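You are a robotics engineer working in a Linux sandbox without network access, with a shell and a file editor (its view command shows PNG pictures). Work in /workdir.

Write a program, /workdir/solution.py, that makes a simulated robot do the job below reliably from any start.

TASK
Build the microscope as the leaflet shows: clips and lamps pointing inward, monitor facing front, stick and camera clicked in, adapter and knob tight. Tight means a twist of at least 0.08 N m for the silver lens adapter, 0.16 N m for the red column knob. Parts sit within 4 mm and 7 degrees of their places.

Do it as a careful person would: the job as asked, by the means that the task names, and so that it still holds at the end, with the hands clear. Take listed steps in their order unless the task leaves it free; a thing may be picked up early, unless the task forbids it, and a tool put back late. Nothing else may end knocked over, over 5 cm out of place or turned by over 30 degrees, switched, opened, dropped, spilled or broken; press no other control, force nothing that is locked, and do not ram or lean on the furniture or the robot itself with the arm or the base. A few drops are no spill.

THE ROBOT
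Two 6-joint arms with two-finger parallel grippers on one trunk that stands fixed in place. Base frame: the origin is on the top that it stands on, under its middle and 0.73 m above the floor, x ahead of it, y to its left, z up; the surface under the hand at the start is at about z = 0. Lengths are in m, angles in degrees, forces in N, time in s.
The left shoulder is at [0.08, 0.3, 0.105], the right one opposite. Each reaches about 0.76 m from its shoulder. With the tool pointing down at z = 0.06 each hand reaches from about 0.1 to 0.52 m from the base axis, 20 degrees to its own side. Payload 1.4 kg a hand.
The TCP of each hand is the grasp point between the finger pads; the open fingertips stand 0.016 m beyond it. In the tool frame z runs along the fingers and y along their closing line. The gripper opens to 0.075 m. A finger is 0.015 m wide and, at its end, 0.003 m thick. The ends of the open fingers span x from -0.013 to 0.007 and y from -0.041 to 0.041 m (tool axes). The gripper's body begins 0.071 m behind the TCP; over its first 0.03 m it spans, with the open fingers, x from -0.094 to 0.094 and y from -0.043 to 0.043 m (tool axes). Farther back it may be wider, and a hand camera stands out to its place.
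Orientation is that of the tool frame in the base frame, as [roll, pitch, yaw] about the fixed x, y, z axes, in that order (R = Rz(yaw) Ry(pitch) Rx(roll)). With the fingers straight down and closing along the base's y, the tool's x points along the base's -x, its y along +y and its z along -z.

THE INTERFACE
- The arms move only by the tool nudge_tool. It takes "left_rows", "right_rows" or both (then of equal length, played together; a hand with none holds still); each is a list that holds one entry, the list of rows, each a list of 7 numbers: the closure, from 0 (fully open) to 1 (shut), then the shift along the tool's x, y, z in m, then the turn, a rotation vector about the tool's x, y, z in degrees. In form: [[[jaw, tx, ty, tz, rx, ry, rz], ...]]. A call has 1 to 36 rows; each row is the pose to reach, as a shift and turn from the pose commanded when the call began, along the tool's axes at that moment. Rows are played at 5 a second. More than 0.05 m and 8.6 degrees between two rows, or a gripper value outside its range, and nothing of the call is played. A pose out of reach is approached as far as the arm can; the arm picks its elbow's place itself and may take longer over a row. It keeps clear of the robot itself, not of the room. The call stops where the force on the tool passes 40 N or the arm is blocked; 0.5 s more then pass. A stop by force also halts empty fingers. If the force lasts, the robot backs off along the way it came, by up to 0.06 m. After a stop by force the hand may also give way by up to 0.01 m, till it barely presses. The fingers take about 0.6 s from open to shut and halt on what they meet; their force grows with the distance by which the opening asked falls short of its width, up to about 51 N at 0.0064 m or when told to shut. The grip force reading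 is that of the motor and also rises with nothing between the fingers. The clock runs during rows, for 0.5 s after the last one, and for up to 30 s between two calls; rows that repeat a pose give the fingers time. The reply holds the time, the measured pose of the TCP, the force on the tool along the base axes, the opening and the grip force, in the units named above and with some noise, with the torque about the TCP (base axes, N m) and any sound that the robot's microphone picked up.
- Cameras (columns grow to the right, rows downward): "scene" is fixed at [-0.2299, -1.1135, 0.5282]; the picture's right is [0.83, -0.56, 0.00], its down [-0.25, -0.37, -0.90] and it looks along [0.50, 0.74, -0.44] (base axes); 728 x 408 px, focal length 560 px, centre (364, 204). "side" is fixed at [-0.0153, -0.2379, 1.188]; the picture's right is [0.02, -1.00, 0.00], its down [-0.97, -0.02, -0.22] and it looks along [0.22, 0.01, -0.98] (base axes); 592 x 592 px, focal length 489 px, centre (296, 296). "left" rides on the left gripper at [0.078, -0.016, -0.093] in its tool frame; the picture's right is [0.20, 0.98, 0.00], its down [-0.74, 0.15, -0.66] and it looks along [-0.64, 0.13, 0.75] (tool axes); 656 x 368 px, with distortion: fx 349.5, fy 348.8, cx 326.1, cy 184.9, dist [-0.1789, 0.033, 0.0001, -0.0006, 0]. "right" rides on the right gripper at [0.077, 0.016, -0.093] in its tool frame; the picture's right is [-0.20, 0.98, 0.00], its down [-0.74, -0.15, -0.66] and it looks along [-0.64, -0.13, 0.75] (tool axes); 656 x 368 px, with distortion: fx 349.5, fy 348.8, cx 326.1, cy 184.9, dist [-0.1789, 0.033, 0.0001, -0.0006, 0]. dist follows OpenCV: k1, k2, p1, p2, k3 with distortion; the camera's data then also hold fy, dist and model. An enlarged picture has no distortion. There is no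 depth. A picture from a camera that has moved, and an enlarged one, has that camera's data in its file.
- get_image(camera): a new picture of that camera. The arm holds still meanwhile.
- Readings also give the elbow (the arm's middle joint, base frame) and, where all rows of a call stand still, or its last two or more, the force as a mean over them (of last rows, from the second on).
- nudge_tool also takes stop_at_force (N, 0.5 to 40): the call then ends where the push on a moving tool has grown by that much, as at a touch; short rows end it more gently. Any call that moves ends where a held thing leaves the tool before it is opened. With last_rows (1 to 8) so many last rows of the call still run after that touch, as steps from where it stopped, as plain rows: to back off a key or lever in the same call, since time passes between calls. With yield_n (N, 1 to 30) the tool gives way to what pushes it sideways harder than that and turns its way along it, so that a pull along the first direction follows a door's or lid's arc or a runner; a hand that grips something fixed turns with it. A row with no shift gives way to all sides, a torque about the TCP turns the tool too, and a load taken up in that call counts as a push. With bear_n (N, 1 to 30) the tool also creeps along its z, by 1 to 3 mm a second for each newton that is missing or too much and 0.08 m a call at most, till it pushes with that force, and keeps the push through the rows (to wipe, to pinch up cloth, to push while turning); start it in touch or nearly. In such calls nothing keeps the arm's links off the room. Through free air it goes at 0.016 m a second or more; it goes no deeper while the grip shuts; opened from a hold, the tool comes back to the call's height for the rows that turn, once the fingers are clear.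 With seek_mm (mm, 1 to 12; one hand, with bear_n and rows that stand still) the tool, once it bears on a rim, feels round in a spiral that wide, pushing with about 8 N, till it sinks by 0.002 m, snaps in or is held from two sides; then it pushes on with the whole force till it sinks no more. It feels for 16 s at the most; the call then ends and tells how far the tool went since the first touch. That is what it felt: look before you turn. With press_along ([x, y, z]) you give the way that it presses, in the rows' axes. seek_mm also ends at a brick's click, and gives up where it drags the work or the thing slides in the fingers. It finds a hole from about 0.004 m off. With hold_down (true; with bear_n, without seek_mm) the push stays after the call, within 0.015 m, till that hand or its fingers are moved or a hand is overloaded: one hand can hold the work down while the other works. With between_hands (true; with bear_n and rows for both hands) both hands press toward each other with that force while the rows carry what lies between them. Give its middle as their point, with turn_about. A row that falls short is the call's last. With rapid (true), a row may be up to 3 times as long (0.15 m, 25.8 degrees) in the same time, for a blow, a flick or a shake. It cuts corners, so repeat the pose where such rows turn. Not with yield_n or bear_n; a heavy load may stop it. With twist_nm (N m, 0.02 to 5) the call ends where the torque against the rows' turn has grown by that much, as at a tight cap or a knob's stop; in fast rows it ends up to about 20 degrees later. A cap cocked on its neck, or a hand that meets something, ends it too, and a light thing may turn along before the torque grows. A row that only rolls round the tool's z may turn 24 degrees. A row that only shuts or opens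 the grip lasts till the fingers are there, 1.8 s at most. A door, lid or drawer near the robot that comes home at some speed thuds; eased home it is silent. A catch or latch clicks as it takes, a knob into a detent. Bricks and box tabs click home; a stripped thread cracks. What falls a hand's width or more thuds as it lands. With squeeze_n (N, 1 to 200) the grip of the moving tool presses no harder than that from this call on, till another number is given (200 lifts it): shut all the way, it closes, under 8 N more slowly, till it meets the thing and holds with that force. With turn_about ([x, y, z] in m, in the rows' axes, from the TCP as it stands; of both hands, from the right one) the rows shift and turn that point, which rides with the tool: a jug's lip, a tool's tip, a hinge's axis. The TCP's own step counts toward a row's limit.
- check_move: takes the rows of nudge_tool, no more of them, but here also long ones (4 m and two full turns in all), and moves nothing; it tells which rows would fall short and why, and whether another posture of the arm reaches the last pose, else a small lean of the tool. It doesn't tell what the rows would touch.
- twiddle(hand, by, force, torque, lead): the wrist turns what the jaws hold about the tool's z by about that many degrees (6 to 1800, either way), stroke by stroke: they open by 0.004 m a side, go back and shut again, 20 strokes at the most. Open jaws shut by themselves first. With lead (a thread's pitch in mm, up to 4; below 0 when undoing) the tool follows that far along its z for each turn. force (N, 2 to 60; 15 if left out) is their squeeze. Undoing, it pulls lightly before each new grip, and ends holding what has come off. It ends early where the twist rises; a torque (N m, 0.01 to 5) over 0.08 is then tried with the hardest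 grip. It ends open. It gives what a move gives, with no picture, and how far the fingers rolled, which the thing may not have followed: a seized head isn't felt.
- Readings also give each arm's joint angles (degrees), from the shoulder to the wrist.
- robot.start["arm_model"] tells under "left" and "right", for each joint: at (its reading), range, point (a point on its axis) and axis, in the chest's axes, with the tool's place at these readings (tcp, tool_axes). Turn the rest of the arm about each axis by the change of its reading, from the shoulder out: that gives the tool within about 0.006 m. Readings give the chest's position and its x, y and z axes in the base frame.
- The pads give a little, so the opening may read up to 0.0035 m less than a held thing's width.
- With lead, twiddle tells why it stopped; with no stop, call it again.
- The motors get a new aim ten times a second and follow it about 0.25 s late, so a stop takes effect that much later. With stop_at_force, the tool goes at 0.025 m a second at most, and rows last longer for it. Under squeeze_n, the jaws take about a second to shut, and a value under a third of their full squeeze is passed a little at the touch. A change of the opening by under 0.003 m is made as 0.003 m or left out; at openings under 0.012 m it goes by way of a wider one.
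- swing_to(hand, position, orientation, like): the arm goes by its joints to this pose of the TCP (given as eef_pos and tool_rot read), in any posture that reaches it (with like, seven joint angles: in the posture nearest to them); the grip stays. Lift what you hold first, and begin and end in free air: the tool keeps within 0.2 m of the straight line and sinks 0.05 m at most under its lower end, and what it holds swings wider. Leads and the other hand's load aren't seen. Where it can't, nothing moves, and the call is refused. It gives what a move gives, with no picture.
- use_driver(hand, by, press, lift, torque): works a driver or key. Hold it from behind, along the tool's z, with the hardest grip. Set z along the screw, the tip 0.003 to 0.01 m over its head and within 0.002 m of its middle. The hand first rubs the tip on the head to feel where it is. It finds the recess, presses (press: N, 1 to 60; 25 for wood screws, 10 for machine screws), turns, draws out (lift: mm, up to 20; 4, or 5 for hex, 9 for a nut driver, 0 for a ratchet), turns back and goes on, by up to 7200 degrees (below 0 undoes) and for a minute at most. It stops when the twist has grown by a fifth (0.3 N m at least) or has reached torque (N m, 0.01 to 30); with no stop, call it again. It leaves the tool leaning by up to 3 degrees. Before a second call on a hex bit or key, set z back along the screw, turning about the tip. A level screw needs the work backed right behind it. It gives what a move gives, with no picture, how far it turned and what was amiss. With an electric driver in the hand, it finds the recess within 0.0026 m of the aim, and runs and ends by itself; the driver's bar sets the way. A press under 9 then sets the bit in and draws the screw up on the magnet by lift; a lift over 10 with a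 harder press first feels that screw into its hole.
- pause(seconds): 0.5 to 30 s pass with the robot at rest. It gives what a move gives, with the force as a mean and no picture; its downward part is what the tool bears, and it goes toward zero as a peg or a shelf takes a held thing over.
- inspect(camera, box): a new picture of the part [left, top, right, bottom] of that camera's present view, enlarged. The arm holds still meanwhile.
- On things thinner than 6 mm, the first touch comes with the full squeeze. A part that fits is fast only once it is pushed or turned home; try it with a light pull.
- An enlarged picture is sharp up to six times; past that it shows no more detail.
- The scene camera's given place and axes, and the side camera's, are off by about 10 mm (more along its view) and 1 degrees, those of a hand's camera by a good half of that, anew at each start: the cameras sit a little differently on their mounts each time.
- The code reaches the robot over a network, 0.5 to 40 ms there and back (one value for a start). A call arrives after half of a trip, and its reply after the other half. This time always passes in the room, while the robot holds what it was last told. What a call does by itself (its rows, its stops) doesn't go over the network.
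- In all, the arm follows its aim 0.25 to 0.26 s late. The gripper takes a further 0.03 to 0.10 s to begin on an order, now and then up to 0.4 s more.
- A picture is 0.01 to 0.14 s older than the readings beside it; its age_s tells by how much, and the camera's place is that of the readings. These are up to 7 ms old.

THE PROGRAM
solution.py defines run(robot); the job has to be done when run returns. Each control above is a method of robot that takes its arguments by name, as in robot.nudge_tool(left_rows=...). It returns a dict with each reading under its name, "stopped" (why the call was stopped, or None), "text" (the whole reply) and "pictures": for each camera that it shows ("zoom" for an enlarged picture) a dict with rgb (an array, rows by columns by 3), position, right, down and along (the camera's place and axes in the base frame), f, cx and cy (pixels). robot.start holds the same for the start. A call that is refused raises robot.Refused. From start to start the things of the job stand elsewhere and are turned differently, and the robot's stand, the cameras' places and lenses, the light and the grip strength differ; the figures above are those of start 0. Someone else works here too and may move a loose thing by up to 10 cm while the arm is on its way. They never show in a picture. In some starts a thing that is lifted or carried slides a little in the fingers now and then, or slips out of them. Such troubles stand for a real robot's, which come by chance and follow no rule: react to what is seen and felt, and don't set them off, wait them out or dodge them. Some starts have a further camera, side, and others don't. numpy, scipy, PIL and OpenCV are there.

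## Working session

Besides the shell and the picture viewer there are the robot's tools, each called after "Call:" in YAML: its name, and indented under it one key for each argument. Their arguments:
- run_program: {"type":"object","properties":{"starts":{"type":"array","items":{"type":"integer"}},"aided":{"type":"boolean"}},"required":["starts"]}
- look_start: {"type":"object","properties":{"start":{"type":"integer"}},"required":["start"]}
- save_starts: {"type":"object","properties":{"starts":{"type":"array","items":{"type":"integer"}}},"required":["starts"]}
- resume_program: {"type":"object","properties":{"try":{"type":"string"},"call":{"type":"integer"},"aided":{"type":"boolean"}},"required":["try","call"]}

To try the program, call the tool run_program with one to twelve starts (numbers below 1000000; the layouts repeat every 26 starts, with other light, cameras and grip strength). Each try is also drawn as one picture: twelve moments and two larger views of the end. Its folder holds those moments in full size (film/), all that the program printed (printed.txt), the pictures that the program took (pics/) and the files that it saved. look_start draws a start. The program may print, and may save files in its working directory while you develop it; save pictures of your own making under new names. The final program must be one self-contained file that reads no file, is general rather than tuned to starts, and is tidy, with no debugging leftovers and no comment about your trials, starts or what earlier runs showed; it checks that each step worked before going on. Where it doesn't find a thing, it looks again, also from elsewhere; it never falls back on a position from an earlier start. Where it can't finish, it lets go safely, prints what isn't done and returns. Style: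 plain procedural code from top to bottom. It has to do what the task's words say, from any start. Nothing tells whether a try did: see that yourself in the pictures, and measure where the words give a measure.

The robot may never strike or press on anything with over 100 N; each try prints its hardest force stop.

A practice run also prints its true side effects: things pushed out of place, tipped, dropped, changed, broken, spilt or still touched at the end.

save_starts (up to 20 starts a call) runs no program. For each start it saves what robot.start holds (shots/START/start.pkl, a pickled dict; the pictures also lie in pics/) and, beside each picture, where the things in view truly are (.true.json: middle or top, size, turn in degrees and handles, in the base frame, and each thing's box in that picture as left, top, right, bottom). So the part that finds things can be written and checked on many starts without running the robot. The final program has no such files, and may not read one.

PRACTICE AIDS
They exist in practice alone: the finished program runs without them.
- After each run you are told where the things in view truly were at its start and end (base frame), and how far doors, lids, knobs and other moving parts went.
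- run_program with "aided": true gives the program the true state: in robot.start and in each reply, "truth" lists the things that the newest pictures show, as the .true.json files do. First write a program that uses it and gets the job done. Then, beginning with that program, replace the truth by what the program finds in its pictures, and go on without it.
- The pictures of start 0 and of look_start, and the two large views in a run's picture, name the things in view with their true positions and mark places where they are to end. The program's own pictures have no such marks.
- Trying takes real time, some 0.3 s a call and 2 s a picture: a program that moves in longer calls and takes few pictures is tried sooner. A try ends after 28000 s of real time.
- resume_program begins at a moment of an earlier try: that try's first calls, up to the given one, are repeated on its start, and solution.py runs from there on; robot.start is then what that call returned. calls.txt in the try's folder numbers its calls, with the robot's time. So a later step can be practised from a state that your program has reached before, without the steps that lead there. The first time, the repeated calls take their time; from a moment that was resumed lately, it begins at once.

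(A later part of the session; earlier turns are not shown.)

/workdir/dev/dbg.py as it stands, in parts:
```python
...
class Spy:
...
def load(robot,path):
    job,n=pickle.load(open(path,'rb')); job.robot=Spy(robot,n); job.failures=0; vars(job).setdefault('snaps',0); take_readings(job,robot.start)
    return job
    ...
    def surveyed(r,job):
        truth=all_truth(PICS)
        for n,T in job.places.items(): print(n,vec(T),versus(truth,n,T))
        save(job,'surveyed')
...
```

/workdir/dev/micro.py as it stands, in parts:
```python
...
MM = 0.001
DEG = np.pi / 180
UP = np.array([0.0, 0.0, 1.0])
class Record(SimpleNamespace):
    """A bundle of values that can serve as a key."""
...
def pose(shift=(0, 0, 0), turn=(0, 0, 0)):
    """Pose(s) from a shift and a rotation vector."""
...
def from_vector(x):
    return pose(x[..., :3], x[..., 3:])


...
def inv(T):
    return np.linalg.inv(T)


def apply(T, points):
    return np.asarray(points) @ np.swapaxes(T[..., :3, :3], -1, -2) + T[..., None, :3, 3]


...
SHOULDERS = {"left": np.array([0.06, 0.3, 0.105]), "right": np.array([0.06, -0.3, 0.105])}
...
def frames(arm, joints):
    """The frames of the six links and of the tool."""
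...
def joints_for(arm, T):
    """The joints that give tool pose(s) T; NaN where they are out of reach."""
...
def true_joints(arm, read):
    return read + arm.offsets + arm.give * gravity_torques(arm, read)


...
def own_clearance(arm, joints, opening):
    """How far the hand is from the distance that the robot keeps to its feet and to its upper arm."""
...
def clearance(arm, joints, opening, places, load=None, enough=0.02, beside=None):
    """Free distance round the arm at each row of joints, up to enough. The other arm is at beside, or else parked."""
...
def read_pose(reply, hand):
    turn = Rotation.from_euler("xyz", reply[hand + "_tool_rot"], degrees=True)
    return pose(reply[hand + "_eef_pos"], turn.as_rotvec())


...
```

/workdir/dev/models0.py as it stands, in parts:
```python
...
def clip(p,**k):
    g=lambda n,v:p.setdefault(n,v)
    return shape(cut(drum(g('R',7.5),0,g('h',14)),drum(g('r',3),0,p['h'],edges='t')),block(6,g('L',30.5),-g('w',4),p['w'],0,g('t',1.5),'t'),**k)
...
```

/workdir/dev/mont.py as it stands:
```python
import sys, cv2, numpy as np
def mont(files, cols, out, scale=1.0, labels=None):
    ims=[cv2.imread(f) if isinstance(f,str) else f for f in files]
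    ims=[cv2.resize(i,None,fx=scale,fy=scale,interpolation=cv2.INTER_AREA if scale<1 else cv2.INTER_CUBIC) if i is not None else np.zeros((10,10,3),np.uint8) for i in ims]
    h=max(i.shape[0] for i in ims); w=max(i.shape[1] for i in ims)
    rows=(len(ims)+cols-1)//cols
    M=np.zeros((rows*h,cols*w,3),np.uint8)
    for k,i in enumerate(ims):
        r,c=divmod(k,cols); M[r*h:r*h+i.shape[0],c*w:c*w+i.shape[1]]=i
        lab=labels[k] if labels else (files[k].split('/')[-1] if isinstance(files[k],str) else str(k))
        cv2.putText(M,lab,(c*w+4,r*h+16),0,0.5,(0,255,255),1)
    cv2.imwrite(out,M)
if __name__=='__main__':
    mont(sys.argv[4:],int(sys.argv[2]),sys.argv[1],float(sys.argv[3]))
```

```bash
cd /workdir/dev; python3 - <<'E'
from dbg import *
run='034_start12'; job,n=pickle.load(open(f'/workdir/runs/{run}/trouble1260.pkl','rb')); arm=job.arms['right']
L=pickle.load(open(f'/workdir/runs/{run}/log.pkl','rb')); prev=None
def parts(q,opening):
    guards = MM * np.array([(86, 20, -105, 82)] + [(x, side * (opening / 2 + y), z, keep) for side in (1, -1) for x, y, z, keep in ((3, 2, 7, 71), (-29, 11, -23, 93), (-6, 27, -49, 90))])
    F = frames(arm.stated, q); c=apply(F[6],guards[:,:3])
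    a=np.linalg.norm(c-SHOULDERS['right']-np.clip((c-SHOULDERS['right'])[:,2:],-0.085,0)*UP,axis=1)-guards[:,3]; p=apply(inv(F[1]),c); b=np.linalg.norm(p-np.clip(p[:,2:],0,.264)*UP,axis=1)-guards[:,3]+0.022
    return f'foot {a.min()*1000:.0f}({a.argmin()}) upper {b.min()*1000:.0f}({b.argmin()})'
for n,k,kw,r in L:
    if k=='nudge_tool' and 'right_rows' in kw:
        T=read_pose(r,'right'); q=joints_for(arm.stated,T)
        if n in (717,719,1219,1224,1226) or 1256<=n<=1261 or 1266<=n<=1271:
            rows=np.array(kw['right_rows'][0]); G=prev@from_vector(rows[:,1:]*[1,1,1,DEG,DEG,DEG]); qq=joints_for(arm.stated,G)
            print(n,len(rows),'at',(T[:3,3]*1000).round(),(q/DEG).round(),parts(q,r['right_opening']*1000),'| last row',(G[-1,:3,3]*1000).round(),(qq[-1]/DEG).round(),r['right_contact_force'],re.findall(r'out of reach.*',r['text'])[:1] and re.findall(r'\(row.*',r['text'])[0][:90])
            if n in (719,1260,1271): print('     rows',[parts(x,22) for x in qq[:3]],(qq[:,0]/DEG).round(),'room',(1000*clearance(arm,true_joints(arm,qq),22,job.places)).round())
        prev=T
E
```

```text
717 7 at [ 201. -381.   92.] [-93. -25.  62. -19. -44.  67.] foot 19(6) upper 34(6) | last row [ 219. -374.   75.] [-84. -29.  68. -30. -46.  81.] [-2.0, -0.8, 1.6] (row 5: the arm would meet the robot's body; short by 0.005 m and 0.0 degrees)
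719 7 at [ 201. -381.   92.] [-93. -25.  62. -19. -44.  67.] foot 19(6) upper 34(6) | last row [ 243. -370.   48.] [-71. -30.  74. -50. -46. 100.] [-2.4, -2.0, -0.2] (row 1: the arm would meet the robot's body; short by 0.01 m and 1.0 degrees)
     rows ['foot 24(6) upper 38(6)', 'foot 28(6) upper 42(6)', 'foot 33(6) upper 46(6)'] [-90. -87. -84. -81. -77. -74. -71.] room [16. 16. 14.  9.  3.  1. -0.]
1219 13 at [ 178. -412.  102.] [-107.  -14.   59.  -15.  -46.   59.] foot 20(6) upper 33(6) | last row [ 181. -408.   96.] [-106.  -13.   60.  -17.  -47.   59.] [0.1, 1.0, 1.2] (row 12: the arm would meet the robot's body; short by 0.003 m and 1.0 degrees)
1224 7 at [ 196. -377.   96.] [-97. -21.  62. -16. -44.  61.] foot 14(6) upper 29(6) | last row [ 220. -370.   74.] [-84. -26.  68. -30. -48.  79.] [-2.9, -0.9, 0.2] (row 4: the arm would meet the robot's body; short by 0.007 m and 0.0 degrees)
1226 7 at [ 196. -377.   96.] [-97. -21.  62. -16. -44.  61.] foot 14(6) upper 29(6) | last row [ 242. -369.   46.] [-72. -27.  74. -50. -47.  96.] [-2.4, -1.5, -0.3] (row 1: the arm would meet the robot's body; short by 0.01 m and 1.0 degrees)
1256 9 at [ 178. -391.  129.] [-102.  -22.   52.   -3.  -39.   61.] foot 18(5) upper 29(6) | last row [ 177. -386.  126.] [-103.  -24.   53.   -2.  -37.   65.] [-0.5, -2.8, 0.6] (row 8: the arm would meet the robot's body; short by 0.006 m and 4.0 degrees)
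1258 7 at [ 192. -388.  110.] [-96. -27.  57. -11. -41.  72.] foot 24(5) upper 37(5) | last row [ 222. -379.   78.] [-81. -31.  66. -29. -44.  93.] [-1.8, -1.8, 1.1] (row 3: the arm would meet the robot's body; short by 0.006 m and 0.0 degrees)
1260 9 at [ 238. -374.   59.] [-71. -33.  71. -40. -43. 108.] foot 55(6) upper 66(6) | last row [ 243. -371.   49.] [-68. -32.  73. -46. -43. 109.] [1.7, 2.0, -0.6] []
     rows ['foot 28(6) upper 41(6)', 'foot 30(6) upper 44(6)', 'foot 33(6) upper 46(6)'] [-93. -90. -87. -84. -81. -78. -75. -72. -68.] room [11. 10. 10. 10. 11. 10.  3.  2. -0.]
1261 3 at [ 238. -374.   58.] [-71. -33.  71. -41. -43. 108.] foot 53(6) upper 65(6) | last row [ 238. -374.   59.] [-71. -33.  71. -40. -43. 108.] [-0.6, 0.9, 0.8] []
1266 14 at [ 190. -379.  134.] [-90. -38.  51.  -6. -35.  77.] foot 21(5) upper 33(5) | last row [ 189. -378.  133.] [-90. -38.  51.  -6. -34.  77.] [0.3, -1.4, 1.5] []
1268 7 at [ 197. -378.  122.] [-85. -39.  53. -11. -35.  82.] foot 24(5) upper 35(5) | last row [ 228. -371.   79.] [-67. -43.  65. -31. -34. 105.] [-2.5, -1.3, 1.0] (row 2: the arm would meet the robot's body; short by 0.006 m and 0.0 degrees)
1270 9 at [ 239. -372.   57.] [-61. -42.  69. -40. -31. 113.] foot 56(6) upper 65(6) | last row [ 244. -370.   46.] [-58. -39.  71. -45. -31. 115.] [-25.9, -4.3, 22.9] []
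1271 2 at [ 238. -371.   58.] [-60. -42.  68. -39. -31. 113.] foot 56(6) upper 65(6) | last row [ 246. -366.   50.] [-58. -41.  71. -44. -32. 115.] [-0.9, 1.1, 1.6] []
     rows ['foot 58(6) upper 67(6)', 'foot 61(6) upper 70(6)'] [-59. -58.] room [0. 3.]
```

```bash
cd /workdir/dev; cat > own2.py <<'E'
from dbg import *
import glob
bad=[];good=[]
for f in sorted(glob.glob('/workdir/runs/0[23]*/log.pkl')):
    for n,k,kw,r in pickle.load(open(f,'rb')):
        if k!='nudge_tool': continue
        h='left' if 'left_rows' in kw else 'right'; a=Record(foot=pose(SHOULDERS[h])); q=joints_for(a,read_pose(r,h))
        if not np.isfinite(q).all(): continue
        (bad if "would meet" in r['text'] else good).append((f.split('/')[-2],n,h,q,r[h+'_opening']*1000))
pickle.dump((bad,good),open('/workdir/tmp/own.pkl','wb'))
job,n=pickle.load(open('/workdir/runs/034_start12/surveyed.pkl','rb')); last=None
for a in job.arms.values(): a.offsets=np.zeros(6); a.give=np.zeros(6)
for run,n,h,q,o in bad:
    if last is None or np.abs(q-last).max()>2*DEG: print(run,n,h[0],(q/DEG).round(),round(o),round(1000*float(own_clearance(job.arms[h],q,o))))
    last=q
print(len(good))
E
python3 own2.py
```

```text
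028_start1 260 l [-17. -29.  59. -72. -10. -16.] 8 65
028_start1 264 l [-16. -29.  58. -71. -14. -13.] 8 59
028_start1 346 l [-16. -28.  59. -72. -11. -16.] 8 67
028_start1 672 l [-16. -28.  60. -71.  -9. -14.] 8 55
028_start1 703 l [-17. -28.  62. -75. -10. -14.] 8 58
028_start1 767 l [-20. -33.  69. -82. -13. -14.] 8 55
028_start4 218 r [ 17. -38.  68. -78.  14.  16.] 8 52
028_start4 241 r [ 15. -38.  68. -78.  12.  15.] 8 53
028_start4 365 r [-11. -61.  67. -65.  -8.  -1.] 63 8
028_start5 20 l [-82.  25. -16. -48. -37.  66.] 0 141
031_start1 260 l [-18. -33.  66. -78. -11. -13.] 8 53
032_start44 377 r [ 53. -46.  64. -43.  35.  53.] 54 25
032_start44 379 r [ 46. -43.  68. -55.  31.  46.] 54 45
032_start44 399 r [ 52. -46.  65. -45.  35.  52.] 53 30
032_start44 403 r [ 48. -44.  67. -51.  32.  47.] 53 39
032_start44 421 r [ 52. -46.  64. -44.  35.  52.] 53 28
032_start44 423 r [ 47. -44.  68. -54.  31.  46.] 53 43
032_start44 445 r [ 51. -46.  65. -46.  34.  51.] 53 31
032_start44 448 r [ 49. -44.  67. -51.  33.  48.] 53 38
032_start6 35 l [-80.  41. -49. -34. -20.  75.] 0 118
032_start6 219 r [  2. -36.  57. -46. -14. -36.] 13 -1
032_start6 801 l [-80.  34. -42. -44. -27.  97.] 52 157
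032_start7 18 l [-81.  47. -53. -31. -20. 100.] 0 100
032_start7 22 l [-81.  28. -40. -25.  -6.  -8.] 0 116
034_start12 36 l [ -70.   34.  -52.  -30.   -5. -110.] 0 182
034_start12 717 r [-93. -25.  62. -19. -44.  67.] 22 19
034_start12 1219 r [-107.  -14.   59.  -15.  -46.   59.] 24 20
034_start12 1224 r [-97. -21.  62. -16. -44.  61.] 21 14
034_start12 1256 r [-102.  -22.   52.   -3.  -39.   61.] 22 18
034_start12 1258 r [-96. -27.  57. -11. -41.  72.] 22 24
034_start12 1268 r [-85. -39.  53. -11. -35.  82.] 22 24
034_start13 592 r [-62. -41.  62. -28. -25. 104.] 25 36
034_start17 479 l [-75.  22. -46. -36.   8. -94.] 0 231
15381
```

```bash
cd /workdir; ls; ls src dev; wc -l src/*; cat src/10_head.py src/30_kit.py
```

```text
dev
pics
runs
shots
solution.py
src
start0
tmp
dev:
__pycache__
bases.pkl
build.sh
c1.py
c2.py
c3.py
c4.py
calls.py
cl2.py
clips.py
dbg.py
e1.py
e2.py
e3.py
ed1.py
eng.py
fake.py
fits
g1.py
g2.py
g3.py
g4.py
jolts.py
k.py
kin0.py
lay.py
lay2.py
m1.py
micro.py
models0.py
mon1.py
mont.py
names.py
o1.py
o2.py
o3.py
o4.py
o5.py
o6.py
o7.py
o8.py
own2.py
p1.py
p2.py
p3.py
p4.py
p5.py
q1.py
r1.py
r2.py
r3.py
r4.py
s1.py
s2.py
s3.py
sample.py
series.py
show.sh
sub.py
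t1.py
t2.py
t3.py
t4.py
t5.py
t_fall.py
t_lens.py
t_survey.py
t_tongue.py
t_tongue2.py
thr.py
thr2.py
track.py
u1.py
v.py
w1.py
w2.py
w3.py
w4.py
w5.py
w6.py
w7.py
x_thread.py

src:
10_head.py
20_shapes.py
30_kit.py
40_arm.py
50_move.py
60_sight.py
70_look.py
80_plan.py
90_hands.py
95_build.py
    93 src/10_head.py
    90 src/20_shapes.py
   155 src/30_kit.py
   187 src/40_arm.py
   159 src/50_move.py
   169 src/60_sight.py
   467 src/70_look.py
   236 src/80_plan.py
   420 src/90_hands.py
   142 src/95_build.py
  2118 total
"""Builds the microscope kit as its leaflet shows.

Edge models of the parts are fitted to the hand cameras' pictures. Views of the base calibrate both
arms. Each part then gets a grasp that suits both its place on the table and its seat, is lined up
over the seat by sight, and is put home by feel.

Poses are 4 x 4 matrices in the robot's base frame (metres); the kit's own measures are in mm.
"""
import re
from functools import lru_cache
from itertools import islice, permutations, product
from types import SimpleNamespace

import cv2
import numpy as np
from scipy.optimize import least_squares
from scipy.spatial import ConvexHull
from scipy.spatial.distance import cdist
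from scipy.spatial.transform import Rotation

MM = 0.001
DEG = np.pi / 180
UP = np.array([0.0, 0.0, 1.0])


class Record(SimpleNamespace):
    """A bundle of values that can serve as a key."""
    __hash__, __eq__ = object.__hash__, object.__eq__


class Trouble(Exception):
    """A step did not work."""


# ---------------------------------------------------------------------------------------------------
# Poses
# ---------------------------------------------------------------------------------------------------

def pose(shift=(0, 0, 0), turn=(0, 0, 0)):
    """Pose(s) from a shift and a rotation vector."""
    shift, turn = np.broadcast_arrays(np.asarray(shift, float), np.asarray(turn, float))
    T = np.zeros(shift.shape[:-1] + (4, 4))
    T[..., :3, :3] = Rotation.from_rotvec(turn.reshape(-1, 3).copy()).as_matrix().reshape(T[..., :3, :3].shape)
    T[..., :3, 3] = shift
    T[..., 3, 3] = 1
    return T


def at(x=0, y=0, z=0, yaw=0):
    """Upright pose from mm and degrees."""
    return pose(MM * np.array([x, y, z]), yaw * DEG * UP)


YAWS = np.array([at(yaw=yaw) for yaw in range(0, 360, 15)])


def yaw_of(T):
    return np.arctan2(T[..., 1, 0], T[..., 0, 0]) / DEG


def from_vector(x):
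    return pose(x[..., :3], x[..., 3:])


def to_vector(T):
    turn = Rotation.from_matrix(T[..., :3, :3].reshape(-1, 3, 3)).as_rotvec()
    return np.concatenate([T[..., :3, 3], turn.reshape(T[..., :3, 3].shape)], -1)


def inv(T):
    return np.linalg.inv(T)


def apply(T, points):
    return np.asarray(points) @ np.swapaxes(T[..., :3, :3], -1, -2) + T[..., None, :3, 3]


def raised(T, height):
    return pose(np.multiply.outer(height, UP)) @ T


def level_frame(T):
    """The base's axes at a pose's origin, given in that pose's frame."""
    return inv(T) @ pose(T[:3, 3])


def spread(shift, turn, frame=np.eye(4)):
    """Covariance of a pose from deviations (mm, degrees) along and about the axes of a frame given in it."""
    R, p = frame[:3, :3], frame[:3, 3]
    A = np.block([[R, np.cross(p, R.T).T], [np.zeros((3, 3)), R]])
    return A @ np.diag(np.r_[np.ones(3) * shift * MM, np.ones(3) * turn * DEG] ** 2) @ A.T


# ---------------------------------------------------------------------------------------------------
# The kit. The base's frame lies under its middle, with x toward the column and y to the left.
# ---------------------------------------------------------------------------------------------------

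DECK = 20.0                                                       # top of the base
COLUMN_X, COLUMN_TOP, STUD_TOP = 68.6, 188.0, 201.0
STAGE_X, PIN_Y, PIN_TOP, SOCKET_Y = -25.0, 45.0, 40.0, 80.0
SLOT_X, SLOT_Y = 52.0, 62.0
ACROSS = pose(turn=(-90 * DEG, 0, 0))                             # lays a drum along y
LAMP_HEAD = pose((22 * MM, 0, 68 * MM), (0, 2.24, 0))


def collar(half, height, colour):
    return cut(block(-half, half, -half, half, 0, height, colour), block(-11.4, 11.4, -11.4, 11.4, 0, height, edges="t"))


SHAPES = {
    "base": shape(
        cut(block(-94.8, 94.8, -100, 100, 4, DECK, "pale"),
            *[block(-6.2, 6.2, -6.2, 6.2, 8, DECK, edges="t", frame=at(STAGE_X, y)) for y in (SOCKET_Y, -SOCKET_Y)],
            block(-6.4, 6.4, -2.5, 2.5, 10, DECK, edges="t", frame=at(SLOT_X, SLOT_Y))),
        block(-10.9, 10.9, -10.9, 10.9, DECK, COLUMN_TOP, edges="ts", frame=at(COLUMN_X)),
        drum(3.8, COLUMN_TOP, STUD_TOP, edges="ts", frame=at(COLUMN_X)),
        *[drum(2.4, DECK, PIN_TOP, edges="ts", frame=at(STAGE_X, y)) for y in (PIN_Y, -PIN_Y)]),
    "plate": shape(cut(block(-55, 55, -27.9, 27.9, 0, 10, "blue"),
                       *[drum(2.9, 0, 10, edges="t", frame=at(x)) for x in (PIN_Y, -PIN_Y)])),
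    "clip": shape(cut(drum(7.5, 0, 14, "dark"), drum(2.85, 0, 14, edges="t")), block(6, 30, -4, 4, 0, 1.2, "any", "t"),
                  step=1 * MM),
    "holder": shape(block(-21, 21, -85.4, 85.4, 0, 18, "wood")),
    "stick": shape(rounded(9, 4.5, 36, 2, "red"), block(-5.7, 5.7, -2.2, 2.2, -10, 0, edges="bs"), step=1 * MM),
    "lamp": shape(rounded(11, 11, 24, 1.9, "dark"), block(-5.8, 5.8, -5.8, 5.8, -12, 0, edges="bs"),
                  drum(3.1, 24, 64, edges="s"), block(-3, 18, -3, 3, 66, 78, edges=""),
                  drum(8.5, -1.5, 7, "dark", "ts", LAMP_HEAD), drum(4, -7, -1.5, edges="", frame=LAMP_HEAD, top=8.5)),
    "long sleeve": shape(collar(15, 78, "dark")),
    "short sleeve": shape(collar(15, 46, "dark")),
    "focus arm": shape(
        collar(18.8, 28, "pale"), block(-73, -18.8, -12.9, 12.9, 0.5, 27.5, "pale", ""),
        cut(drum(25, 0, 28, "pale", frame=at(-93)), drum(18.3, 0, 28, edges="t", frame=at(-93))),
        *[drum(11.8, 12.9 * side, 24 * side, "dark", "ts", at(-42.7, 0, 14) @ ACROSS) for side in (1, -1)],
        lines=[[(-71, y, z), (-18.8, y, z)] for y in (12.9, -12.9) for z in (0.5, 27.5)]),
    "lens": shape(drum(18, 0, 56.5, "dark", "bs"), drum(18, 9.5, 12.5, edges="tb"), drum(23, 56.5, 62.5),
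                  drum(20, 62.5, 84, "dark", "bs"), drum(20, 84, 85.6, edges="t", top=19),
                  drum(12.1, 86, 91.7, "grey", top=12)),
    "adapter": shape(drum(17.8, 0, 15.25, "grey"), drum(11.5, 15.25, 22.5, "pale", "s"),
                     drum(11.5, 22.5, 24, edges="t", top=10)),
    "camera": shape(drum(21, 0, 36, "dark"), drum(21, 36, 39, edges="s"), drum(21, 39, 41, edges="t", top=19)),
    "bracket": shape(
        collar(18, 16, "grey"), block(18, 39.3, -10.4, 10.4, 0, 12.25, "grey", ""),
        cut(block(39.3, 147, -11.9, 11.9, 0, 21.7, "grey"), block(42.4, 144, -7.45, 7.45, 5, 21.7, edges="t")),
        lines=[[(18, y, z), (39.3, y, z)] for y in (10.4, -10.4) for z in (0, 12.25)]),
    "knob": shape(drum(13, 0, 4.4, edges="b"), drum(15.7, 4.4, 14.3, "red"), drum(15.7, 14.3, 18, "red", "t", top=13.9),
                  step=1 * MM),
    "stand": shape(block(-21.8, 21.8, -56, 56, 0, 18, "wood")),
    "monitor": shape(rounded(7, 50, 80, 2, "any"), lines=[[(-7.2, -46, z), (-7.2, 46, z)] for z in (21.2, 77.2)]
                     + [[(-7.2, y, 21.2), (-7.2, y, 77.2)] for y in (46, -46)]),
    # The leaflet, the wall and the neighbouring kits, in the base's frame.
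    "surroundings": shape(block(0, 150, -60, 420, 0, 310, edges="", frame=pose((0.175, 0, 0), (0, 33 * DEG, 0))),
                          block(400, 600, -900, 900, 0, 900, edges=""), block(-120, 400, 420, 1100, 0, 110, edges=""),
                          block(175, 400, 420, 1100, 0, 260, edges=""), block(-250, 400, -1100, -600, 0, 100, edges=""),
                          block(175, 400, -1100, -600, 0, 260, edges="")),
    # Room to keep out of while the loose parts, or even the base, have not been found.
    "loose parts": shape(block(-250, 400, -650, 550, 0, 100, edges="")),
    "anything": shape(block(120, 900, -900, 900, 0, 220, edges=""), block(540, 900, -900, 900, 0, 300, edges=""),
                      block(640, 900, -900, 900, 0, 900, edges="")),
    "table": shape(block(-900, 900, -1200, 1200, -100, 0, edges="")),
    # The robot's own mast, and an arm's foot below its shoulder.
    "mast": shape(drum(55, 0, 70, edges=""), block(-200, 30, -35, 35, 0, 900, edges="")),
    "foot": shape(drum(52, -105, 35, edges=""), block(-38, 38, -102, 102, -105, -97, edges="")),
}


# What stands in the wooden holders, and where.
CONTENTS = {"holder": {"stick": at(0, -60, 18), "first lamp": at(0, 0, 18), "second lamp": at(0, 60, 18)},
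            "stand": {"monitor": at(z=5)}}
# The parts that stand on a peg, and the steps by which they can be turned in the holder.
PEGS = {"stick": 180, "lamp": 90}
# The things that lie loose on the table, the plainest first.
LOOSE = ["holder", "stand", "plate", "knob", "focus arm", "bracket", "camera", "lens", "long sleeve", "short sleeve",
         "adapter", "first clip", "second clip"]


def part(turn, *pinches, reversible=False, edgewise=()):
    """The turn after which a part looks the same (0 if round), its pinches (cost, width, points, closing directions),
    whether it may go either way up, and the pinches that close along its height."""
    return Record(turn=turn, pinches=pinches, reversible=reversible, edgewise=edgewise)


PARTS = {
    "holder": part(180),
    "stand": part(180),
    "plate": part(180, (0, 55.8, [(0, 0, 5)], [90]), reversible=True,
                  edgewise=[(0.1, 10, [(0, 20, 5), (30, 20, 5), (-30, 20, 5), (48, 15, 5), (-48, 15, 5)], [90, 270])]),
    "clip": part(360, (0, 15, [(0, 0, 13)], [90, 270]), (0.05, 15, [(0, 0, 13)], [30, 60, 120, 150, 210, 240, 300, 330])),
    "stick": part(180, (0, 8.8, [(0, 0, 20)], [90]), (0.1, 17.8, [(0, 0, 20)], [0])),
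    "lamp": part(360, (0, 21.6, [(0, 0, 14)], [90, 270]), (0.05, 21.6, [(0, 0, 14)], [0, 180]),
                 (0.8, 6.2, [(0, 0, 45)], [90, 270])),
    "long sleeve": part(90, (0, 30, [(0, 0, 56)], [90]), (0.05, 30, [(0, 0, 68), (7, 0, 68), (0, 0, 73)], [90]),
                        reversible=True),
    "short sleeve": part(90, (0, 30, [(0, 0, 24)], [90]), (0.05, 30, [(0, 0, 37), (7, 0, 37), (-7, 0, 37)], [90]),
                         reversible=True),
    "focus arm": part(360, (0, 37.6, [(-4, 0, 15)], [90, 270]), (0.1, 37.6, [(-10, 0, 19)], [90, 270]),
                      (0.3, 48, [(-42.7, 0, 14)], [90, 270])),
    "lens": part(0, (0, 40, [(0, 0, 78)], [0])),
    "adapter": part(0, (0, 35.6, [(0, 0, 13)], [0])),
    "camera": part(0, (0, 42, [(0, 0, 18), (0, 0, 30)], [0])),
    "bracket": part(360, (0, 36, [(4, 0, 8)], [90, 270]), (0.05, 36, [(-8, 0, 8)], [90, 270]),
                    (0.25, 23.8, [(50, 0, 12)], [90, 270]), (0.4, 23.8, [(75, 0, 12), (100, 0, 12)], [90, 270])),
    "knob": part(0, (0, 31.4, [(0, 0, 12.5)], [0])),
    "monitor": part(360, (0, 14, [(0, 0, 66)], [0, 180]),
                    (0.1, 14, [(0, y, z) for y in (42, -42) for z in (30, 50, 72)], [0, 180]),
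                    (0.3, 14, [(0, 47, 55), (0, 47, 70)], [0])),
}


def step(kind, parent, seat, depth, free=3.5, push=6, sag=0, clicks=False, thread=None):
    """A part, the thing that takes it, its seat on that thing, how far it comes down into the seat, the least that it
    drops in freely (mm), the push that it needs and how it tips when let go. A thread is given by its turn in degrees
    and the twist to reach, with a margin."""
    return Record(kind=kind, parent=parent, seat=seat, depth=depth * MM, free=free * MM, push=push, clicks=clicks,
                  thread=thread, stroke=45 if thread else 0, sag=pose(turn=(0, sag * DEG, 0)))


LEAFLET = [
    step("plate", "base", at(STAGE_X, 0, DECK, 90), 20),
    step("clip", "base", at(STAGE_X, PIN_Y, 30, -90), 10),
    step("clip", "base", at(STAGE_X, -PIN_Y, 30, 90), 10),
    step("stick", "base", at(SLOT_X, SLOT_Y, DECK), 10, free=1.8, push=15, clicks=True),
    step("lamp", "base", at(STAGE_X, SOCKET_Y, DECK, -90), 12),
    step("lamp", "base", at(STAGE_X, -SOCKET_Y, DECK, 90), 12),
    step("long sleeve", "base", at(COLUMN_X, 0, DECK), 168),
    step("focus arm", "base", at(COLUMN_X, 0, 98.4), 90, sag=-1.8),
    step("lens", "focus arm", at(-93, 0, -29), 56.5),
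    step("adapter", "lens", at(0, 0, 86), 6, free=1.5, push=17, thread=(1050, 0.12)),
    step("camera", "adapter", at(0, 0, 15.25), 7.5, free=2.8, push=22, clicks=True),
    step("short sleeve", "base", at(COLUMN_X, 0, 126.6), 61.5),
    step("bracket", "base", at(COLUMN_X, 0, 172.8, -90), 15.2, sag=2.5),
    step("knob", "base", at(COLUMN_X, 0, 189), 12, push=4, thread=(2100, 0.27)),
    step("monitor", "bracket", at(93.2, 0, 5, 90), 17),
]
# The steps after which the clips are checked, with the degrees by which they may be off.
CLIP_CHECKS = {LEAFLET[2]: 3, LEAFLET[10]: 4.5, LEAFLET[14]: 5}


def kind_of(name):
    return re.sub("^(first|second|left|right) ", "", name)


def shape_of(name):
    return SHAPES[kind_of(name)]


def symmetries(name):
    return YAWS[::PARTS[kind_of(name)].turn // 15 or 1]
```

```bash
cd /workdir; cat src/40_arm.py src/50_move.py
```

```text
# ---------------------------------------------------------------------------------------------------
# The arms: kinematics, the gap between read and true joints, and the room that they take up
# ---------------------------------------------------------------------------------------------------

SHOULDERS = {"left": np.array([0.06, 0.3, 0.105]), "right": np.array([0.06, -0.3, 0.105])}
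AXES = np.array([(0, 0, 1), (0, 1, 0), (0, 1, 0), (0, 1, 0), (-1, 0, 0), (0, 0, -1)], float)
LINKS = np.array([(0, 0, 0), (0.02, 0, 0), (0, 0, 0.264), (0.245, 0, 0.06), (0, 0, -0.074), (0, 0, 0)])
FINGERS_DOWN = pose(turn=(0, np.pi, 0))
FLANGE = pose((-0.044, 0, -0.1662)) @ FINGERS_DOWN
LOWEST = DEG * np.array([-146, -86, -63, -176, -87, -117])
HIGHEST = DEG * np.array([146, 116, 83, -3, 87, 117])
MASSES = np.array([0, 1.4, 1.0, 0.45, 0.4, 0.75])
MASS_CENTRES = np.array([(0, 0, 0), (0, 0, 0.13), (0.12, 0, 0.05), (0, 0, -0.05), (0, 0, -0.01), (0, 0, -0.08)])
GIVE = DEG * np.array([0, 0.12, 0.05, 0.4, 0.5, 0.3])             # usual bend of each joint per N m
DEAD_BAND = DEG * np.array([0.17, 0.4, 0.38, 0.4, 0.3, 0.35])     # how far a joint trails its aim
STIFFNESS = np.array([80, 80, 80, 10, 10, 10.0])                   # N m per radian
HOME = DEG * np.array([0, 25, -15, -10, 0, 0])                    # where the readings of the TCP are best
PARKED = {"left": DEG * np.array([70, -22, 8, -48, 0, 0]), "right": DEG * np.array([-70, -22, 8, -48, 0, 0])}
FULL_OPENING = 75.0


def frames(arm, joints):
    """The frames of the six links and of the tool."""
    T, out = arm.foot, []
    for i in range(6):
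        T = T @ pose(LINKS[i], np.multiply.outer(joints[..., i], AXES[i]))
        out.append(T)
    return np.stack(out + [T @ FLANGE], -3)


def tool_pose(arm, joints):
    return frames(arm, joints)[..., 6, :, :]


def joints_for(arm, T):
    """The joints that give tool pose(s) T; NaN where they are out of reach."""
    x, y, z, tcp = np.moveaxis((inv(arm.foot) @ T)[..., :3, :], -1, 0)
    wrist = tcp - 0.1662 * z - 0.044 * x
    waist = np.arctan2(wrist[..., 1], wrist[..., 0])
    c, s = np.cos(waist), np.sin(waist)
    swing = -np.arcsin(np.clip(z[..., 1] * c - z[..., 0] * s, -1, 1))
    pitch = np.arctan2(-z[..., 0] * c - z[..., 1] * s, -z[..., 2])
    ahead = np.stack([np.cos(pitch) * c, np.cos(pitch) * s, -np.sin(pitch)], -1)
    roll = np.arctan2((y * ahead).sum(-1), -(x * ahead).sum(-1))
    out = np.hypot(wrist[..., 0], wrist[..., 1]) - 0.02 + 0.074 * np.sin(pitch)
    up = wrist[..., 2] + 0.074 * np.cos(pitch)
    upper, fore, span = 0.264, np.hypot(0.245, 0.06), np.hypot(out, up)
    with np.errstate(invalid="ignore"):
        shoulder = np.arctan2(out, up) - np.arccos((upper ** 2 + span ** 2 - fore ** 2) / (2 * upper * span))
        elbow = np.arccos((span ** 2 - upper ** 2 - fore ** 2) / (2 * upper * fore)) - np.arctan2(0.245, 0.06)
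    return np.stack([waist, shoulder, elbow, pitch - shoulder - elbow, swing, roll], -1)


def gravity_torques(arm, joints):
    F = frames(arm, joints)[..., :6, :, :]
    centres = (F[..., :3, :3] @ MASS_CENTRES[..., None])[..., 0] + F[..., :3, 3]
    moments = np.flip(np.cumsum(np.flip(centres * MASSES[:, None], -2), -2), -2)
    levers = moments - np.cumsum(MASSES[::-1])[::-1, None] * F[..., :3, 3]
    return (np.cross(levers, -9.81 * UP) * (F[..., :3, :3] @ AXES[..., None])[..., 0]).sum(-1)


def jacobian(arm, joints, point):
    """For each joint, how fast a point on the tool moves and turns with it."""
    F = frames(arm, joints)[..., :6, :, :]
    axes = (F[..., :3, :3] @ AXES[..., None])[..., 0]
    return np.concatenate([np.cross(axes, point - F[..., :3, 3]), axes], -1)


def lean_for(arm, joints, point, force):
    """How far the aim has to lie beyond the joints to push with a force at a point."""
    return (jacobian(arm, joints, point)[..., :3] @ np.asarray(force)[..., None])[..., 0] / STIFFNESS


def present_lean(arm, reply):
    """How far the aim lies beyond the joints, going by the force and torque that the motors tell."""
    wrench = np.r_[reply[arm.hand + "_contact_force"], reply[arm.hand + "_wrist_torque"]]
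    return -jacobian(arm, arm.joints, tool_pose(arm, arm.joints)[:3, 3]) @ wrench / STIFFNESS


def true_joints(arm, read):
    return read + arm.offsets + arm.give * gravity_torques(arm, read)


def read_joints(arm, true):
    return true - arm.offsets - arm.give * gravity_torques(arm, true - arm.offsets)


def joint_room(arm, joints):
    """Angle left to the nearest joint limit; negative out of reach."""
    read = joints - arm.offsets
    return np.nan_to_num(np.minimum(read - LOWEST, HIGHEST - read), nan=-1).min(-1)


def swing_is_safe(joints):
    """Whether the wrist is well ahead of the waist's axis, where a tool pose names one posture only."""
    upper, fore, hand = np.moveaxis(np.cumsum(joints[..., 1:4], -1), -1, 0)
    return 0.02 + 0.264 * np.sin(upper) + 0.245 * np.cos(fore) + 0.06 * np.sin(fore) - 0.074 * np.sin(hand) > 0.07


@lru_cache(8)
def finger_shape(opening):
    """Both fingers and the rail as the hand's camera sees them, in the tool frame."""
    sections = [(15.6, 5.65, -7.3, 0, 2.87), (-11.5, 5.9, -29.6, 0.77, 7.55), (-47.5, 6, -62.2, 3.05, 22.4),
                (-70, 6, -96, 3.05, 24)]
    solids = [block(-94, 7, -43, 43, -90, -68, edges="")]
    for side in (1, -1):
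        rims = [MM * np.array([(x, side * (opening / 2 + y), z) for x, y in
                               ((front, inner), (front, outer), (back, outer), (back, inner))])
                for z, front, back, inner, outer in sections]
        for a, b, edges in zip(rims, rims[1:], ([(1, 5), (3, 7), (0, 1), (0, 3)], [(1, 5), (3, 7)], [])):
            c = np.vstack([a, b])
            solids.append(solid(c, [(c[i], c[j]) for i, j in edges]))
    return shape(*solids, step=1 * MM)


@lru_cache(64)
def arm_balls(hand, opening):
    """Balls (link, x, y, z, radius) that wrap an arm, all but the last 5 mm of its fingers."""
    balls = [(1, 0, 0, z, 44) for z in (130, 175, 220, 264)] + [(2, x, 0, 60, 40) for x in range(35, 246, 35)]
    balls += [(3, 0, 0, 0, 46), (3, 62, 0, -20, 38), (3, 66, 0, -74, 50), (4, 0, 0, 8, 40)]
    balls += [(6, -44, 0, z, 36) for z in (-100, -120, -140, -160)] + [(6, -82, 0, -100, 24)]
    balls += [(6, x, y, -80, 16) for x in (-86, -65, -44, -23, -3) for y in (-32, -11, 11, 32)]
    side = 1 if hand == "right" else -1
    balls += [(6, -15 + 96 * t, side * 17 * t, -120 + 20 * t, 12) for t in np.linspace(0.15, 0.85, 6)]
    balls += [(6, 81, side * 17, -101, 20)]
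    for z, back, inner, outer in ((9.5, -12, 0, 4), (2, -19, 0.3, 5.2), (-6, -25, 0.6, 6.6), (-15, -33, 1, 9),
                                  (-25, -42, 1.6, 13), (-36, -53, 2.3, 18), (-48, -72, 3, 22.5), (-61, -96, 3, 24)):
        r = (outer - inner) / 2
        for x in np.linspace(6 - r, back + r, 2 + int((6 - back) / (8 + r))):
            balls += [(6, x, way * (opening / 2 + inner + r), z, r) for way in (1, -1)]
    return np.array(balls) * [1, MM, MM, MM, MM]


def placed_balls(arm, joints, opening, load=None):
    """Centres and radii of the balls round an arm, and round its load, at each row of joints."""
    balls = arm_balls(arm.hand, opening)
    if load:
        S = shape_of(load.name)
        skin = apply(load.pose, np.vstack([S.corners[::2], S.points[::8], S.inside[::3]]))
        balls = np.vstack([balls, np.c_[np.full(len(skin), 6), skin, np.zeros(len(skin))]])
    F = frames(arm, joints)
    centres = [apply(F[..., link, :, :], balls[balls[:, 0] == link, 1:4]) for link in range(7)]
    return np.concatenate(centres, -2), balls[:, 4]


def other_arm(arm):
    return arm.job.arms["left" if arm.hand == "right" else "right"]


def own_clearance(arm, joints, opening):
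    """How far the hand is from the distance that the robot keeps to its feet and to its upper arm."""
    guards = MM * np.array([(86, 20 if arm.hand == "right" else -20, -105, 82)] + [
        (x, side * (opening / 2 + y), z, keep) for side in (1, -1)
        for x, y, z, keep in ((3, 2, 7, 71), (-29, 11, -23, 93), (-6, 27, -49, 90))])
    F = frames(arm.stated, read_joints(arm, joints))
    centres = apply(F[..., 6, :, :], guards[:, :3])
    feet = [(centres - shoulder, -0.085, 0, 0) for shoulder in SHOULDERS.values()]
    return np.min([np.linalg.norm(p - np.clip(p[..., 2:], low, high) * UP, axis=-1) - guards[:, 3] + slimmer
                   for p, low, high, slimmer in feet + [(apply(inv(F[..., 1, :, :]), centres), 0, 0.264, 0.022)]], (0, -1))


def clearance(arm, joints, opening, places, load=None, enough=0.02, beside=None):
    """Free distance round the arm at each row of joints, up to enough. The other arm is at beside, or else parked."""
    if joints.size > 2400:
        return np.concatenate([clearance(arm, half, opening, places, load, enough, beside) for half in np.array_split(joints, 2)])
    centres, radii = placed_balls(arm, joints.reshape(-1, 6), opening, load)
    free = np.full(len(centres), enough)
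    low, high = (centres - radii[:, None]).min(1) - enough, (centres + radii[:, None]).max(1) + enough

    def keep_off(box, distance):
        rows = np.flatnonzero(((high > box[0]) & (low < box[1])).all(1))
        inside = (np.abs(centres[rows] - box.mean(0)) < np.ptp(box, axis=0) / 2 + radii[:, None] + enough).all(2)
        row, ball = np.nonzero(inside)
        if len(row):
            np.minimum.at(free, rows[row], distance(centres[rows[row], ball]) - radii[ball])

    for name, T in places.items():
        S = shape_of(name)
        for solids in [S.solids] if S.visible else [[s] for s in S.solids]:
            corners = apply(T, np.vstack([s.corners for s in solids]))
            keep_off(np.array([corners.min(0), corners.max(0)]), lambda p: distances(apply(inv(T), p), solids))
    other = other_arm(arm)
    theirs, sizes = placed_balls(other, PARKED[other.hand] if beside is None else beside, other.opening)
    keep_off(np.array([theirs.min(0) - 0.05, theirs.max(0) + 0.05]), lambda p: (cdist(p, theirs) - sizes).min(1))
    return np.minimum(free.reshape(joints.shape[:-1]), own_clearance(arm, joints, opening))


# ---------------------------------------------------------------------------------------------------
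# Moving
# ---------------------------------------------------------------------------------------------------

CRUISING_HEIGHT = 0.11                                            # over the tallest loose part


def read_pose(reply, hand):
    turn = Rotation.from_euler("xyz", reply[hand + "_tool_rot"], degrees=True)
    return pose(reply[hand + "_eef_pos"], turn.as_rotvec())


def take_readings(job, reply):
    for arm in job.arms.values():
        arm.read = joints_for(arm.stated, read_pose(reply, arm.hand))
        arm.joints = true_joints(arm, arm.read)
        arm.opening = reply[arm.hand + "_opening"] / MM


def tool(arm):
    return tool_pose(arm, arm.joints)


def send(arm, rows, **options):
    reply = arm.job.robot.nudge_tool(**{arm.hand + "_rows": [np.array(rows).tolist()]}, **options)
    take_readings(arm.job, reply)
    heard = str(reply.get("heard"))
    arm.job.snaps += len(re.findall("snap|click", heard)) - heard.count("pop")
    return reply


def play(arm, path, lean=0, **options):
    """Plays rows of true joints. Each joint's aim is led by its dead band in the way that it moves, and by lean."""
    lead, last, aims = np.clip(arm.aim - arm.read, -DEAD_BAND, DEAD_BAND), arm.read, [arm.aim]
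    for joints, extra in zip(read_joints(arm, np.array(path)), np.broadcast_to(lean, np.shape(path))):
        lead, last = np.clip(lead + 4 * (joints - last), -DEAD_BAND, DEAD_BAND), joints
        aims += list(joint_line(arm, aims[-1], np.clip(joints + lead + extra, LOWEST, HIGHEST), 0.04))
    for first in range(1, len(aims), 36):
        steps = to_vector(inv(tool_pose(arm.stated, arm.aim)) @ tool_pose(arm.stated, np.array(aims[first:first + 36])))
        reply = send(arm, [[1 - arm.jaw / FULL_OPENING, *step[:3], *step[3:] / DEG] for step in steps], **options)
        if reply["stopped"] or "out of reach" in reply["text"]:
            arm.aim = arm.read if reply["stopped"] else arm.read + present_lean(arm, reply)
            break
        arm.aim = aims[first + len(steps) - 1]
    return reply


def play_freely(arm, path):
    """Plays rows that should touch nothing. There the aim can be no farther off than the joints' friction explains."""
    if play(arm, path)["stopped"]:
        raise Trouble("the arm was stopped on its way")
    arm.aim = arm.read + np.clip(arm.aim - arm.read, -1.5 * DEAD_BAND, 1.5 * DEAD_BAND)


def set_jaw(arm, opening, **options):
    """Moves the fingers alone."""
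    if opening == arm.jaw and not options:
        return
    arm.jaw = float(np.clip(opening, 0, FULL_OPENING))
    row = [1 - arm.jaw / FULL_OPENING, 0, 0, 0, 0, 0, 0]
    send(arm, [row] * 3, **options)


def joint_line(arm, start, goal, step=0.03):
    """Rows from start to goal, straight in the joints."""
    T = tool_pose(arm, np.linspace(start, goal, 9))
    moves = to_vector(inv(T[:-1]) @ T[1:])
    longest = max(np.linalg.norm(moves[:, :3], axis=1).max() / step, np.linalg.norm(moves[:, 3:], axis=1).max() / (3.5 * step))
    return np.linspace(start, goal, 2 + int(8 * longest))[1:]


def nearest_joints(arm, T, start):
    """The joints within the limits that come nearest to a tool pose; the tool leans sooner than it leaves its place."""
    low, high = LOWEST + arm.offsets + DEG, HIGHEST + arm.offsets - DEG
    return least_squares(lambda joints: to_vector(inv(T) @ tool_pose(arm, joints)) * (1, 1, 1, 0.02, 0.02, 0.02) / MM,
                         np.clip(start, low, high), bounds=(low, high), max_nfev=15).x


def straight_line(arm, goal, step=0.01):
    """Rows that take the tool straight to a pose, or as near as the joints allow."""
    start = tool(arm)
    move = to_vector(inv(start) @ goal)
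    count = 1 + int(max(np.linalg.norm(move[:3]) / step, np.linalg.norm(move[3:]) / (5 * step)))
    path = [arm.joints]
    for T in start @ from_vector(np.linspace(0 * move, move, count + 1)[1:]):
        joints = joints_for(arm, T)
        path.append(joints if joint_room(arm, joints) > 0 else nearest_joints(arm, T, path[-1]))
    return np.array(path[1:])


def glide(arm, goal, step=0.01, within=None):
    """Goes straight to a pose and, given a tolerance in mm, corrects until the tool is that near."""
    for _ in range(7):
        play_freely(arm, straight_line(arm, goal, step))
        miss = to_vector(inv(tool(arm)) @ goal)
        if not within or np.linalg.norm(miss * [1, 1, 1, 0.06, 0.06, 0.06]) < within * MM:
            return
    if np.linalg.norm(miss[:3]) > 6 * MM:
        raise Trouble("the hand does not get to its place")


def obstacles(arm):
    return {name: T for name, T in arm.job.places.items() if not (arm.load and name == arm.load.name)}


def room_at(arm, joints):
    return clearance(arm, joints, arm.opening, obstacles(arm), arm.load, beside=other_arm(arm).joints)


def route(arm, goal, widening=0.03):
    """Corners of a free way to the goal's joints, well over the table, found by growing a tree from either end."""
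    if not np.isfinite(goal).all():
        raise Trouble("a pose is out of reach")
    rng, ends = arm.job.rng, np.array([arm.joints, goal])
    at_ends = room_at(arm, ends)

    def free(a, b):
        path = joint_line(arm, a, b, 0.012)
        from_ends = np.linalg.norm(path[:, None] - ends, axis=-1)
        wanted = np.minimum(0.015, (at_ends - 1.5 * MM + widening * from_ends).min(1))
        return (room_at(arm, path) > wanted).all()

    def above(end):
        centres, radii = placed_balls(arm, end, arm.opening, arm.load)
        missing = CRUISING_HEIGHT - (centres[:, 2] - radii).min()
        higher = nearest_joints(arm, raised(tool_pose(arm, end), missing), end) if missing > 0.01 else end
        return [end, higher] if missing > 0.01 and swing_is_safe(higher) and free(end, higher) else [end]

    leaving, arriving = above(ends[0]), above(ends[1])[::-1]
    if free(leaving[-1], arriving[0]):
        return leaving[1:] + arriving
    trees = [[leaving[-1:]], [arriving[:1]]]
    for trial in range(600):
        mine, theirs = trees[trial % 2], trees[1 - trial % 2]
        branch = mine[rng.integers(len(mine))]
        pull = rng.uniform() * (theirs[0][0] - branch[-1]) * rng.integers(2)
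        corner = branch[-1] + pull + 0.6 * rng.uniform(0.25, 1) ** 2 * (rng.normal(size=6) * 0.6 - [0, 0.5, 0.5, 0, 0, 0])
        corner = np.clip(corner, LOWEST + arm.offsets + 3 * DEG, HIGHEST + arm.offsets - 3 * DEG)
        if swing_is_safe(corner) and free(branch[-1], corner):
            mine.append(branch + [corner])
            for other in sorted(theirs, key=lambda b: np.linalg.norm(b[-1] - corner))[:2]:
                if free(corner, other[-1]):
                    way = (mine[-1] + other[::-1])[::1 if trial % 2 == 0 else -1]
                    for i in range(len(way) - 2, 0, -1):
                        if free(way[i - 1], way[i + 1]):
                            del way[i]
                    return leaving[1:] + way[1:-1] + arriving
    if widening < 0.005:
        raise Trouble("no free way was found")
    return route(arm, goal, widening / 3)


def travel(arm, goal):
    corners = [arm.joints] + route(arm, goal)
    play_freely(arm, np.vstack([joint_line(arm, a, b) for a, b in zip(corners, corners[1:])] + [goal]))


def rise(arm, height=0.3):
    play_freely(arm, straight_line(arm, raised(tool(arm), max(0, height - tool(arm)[2, 3])), 0.015))
```

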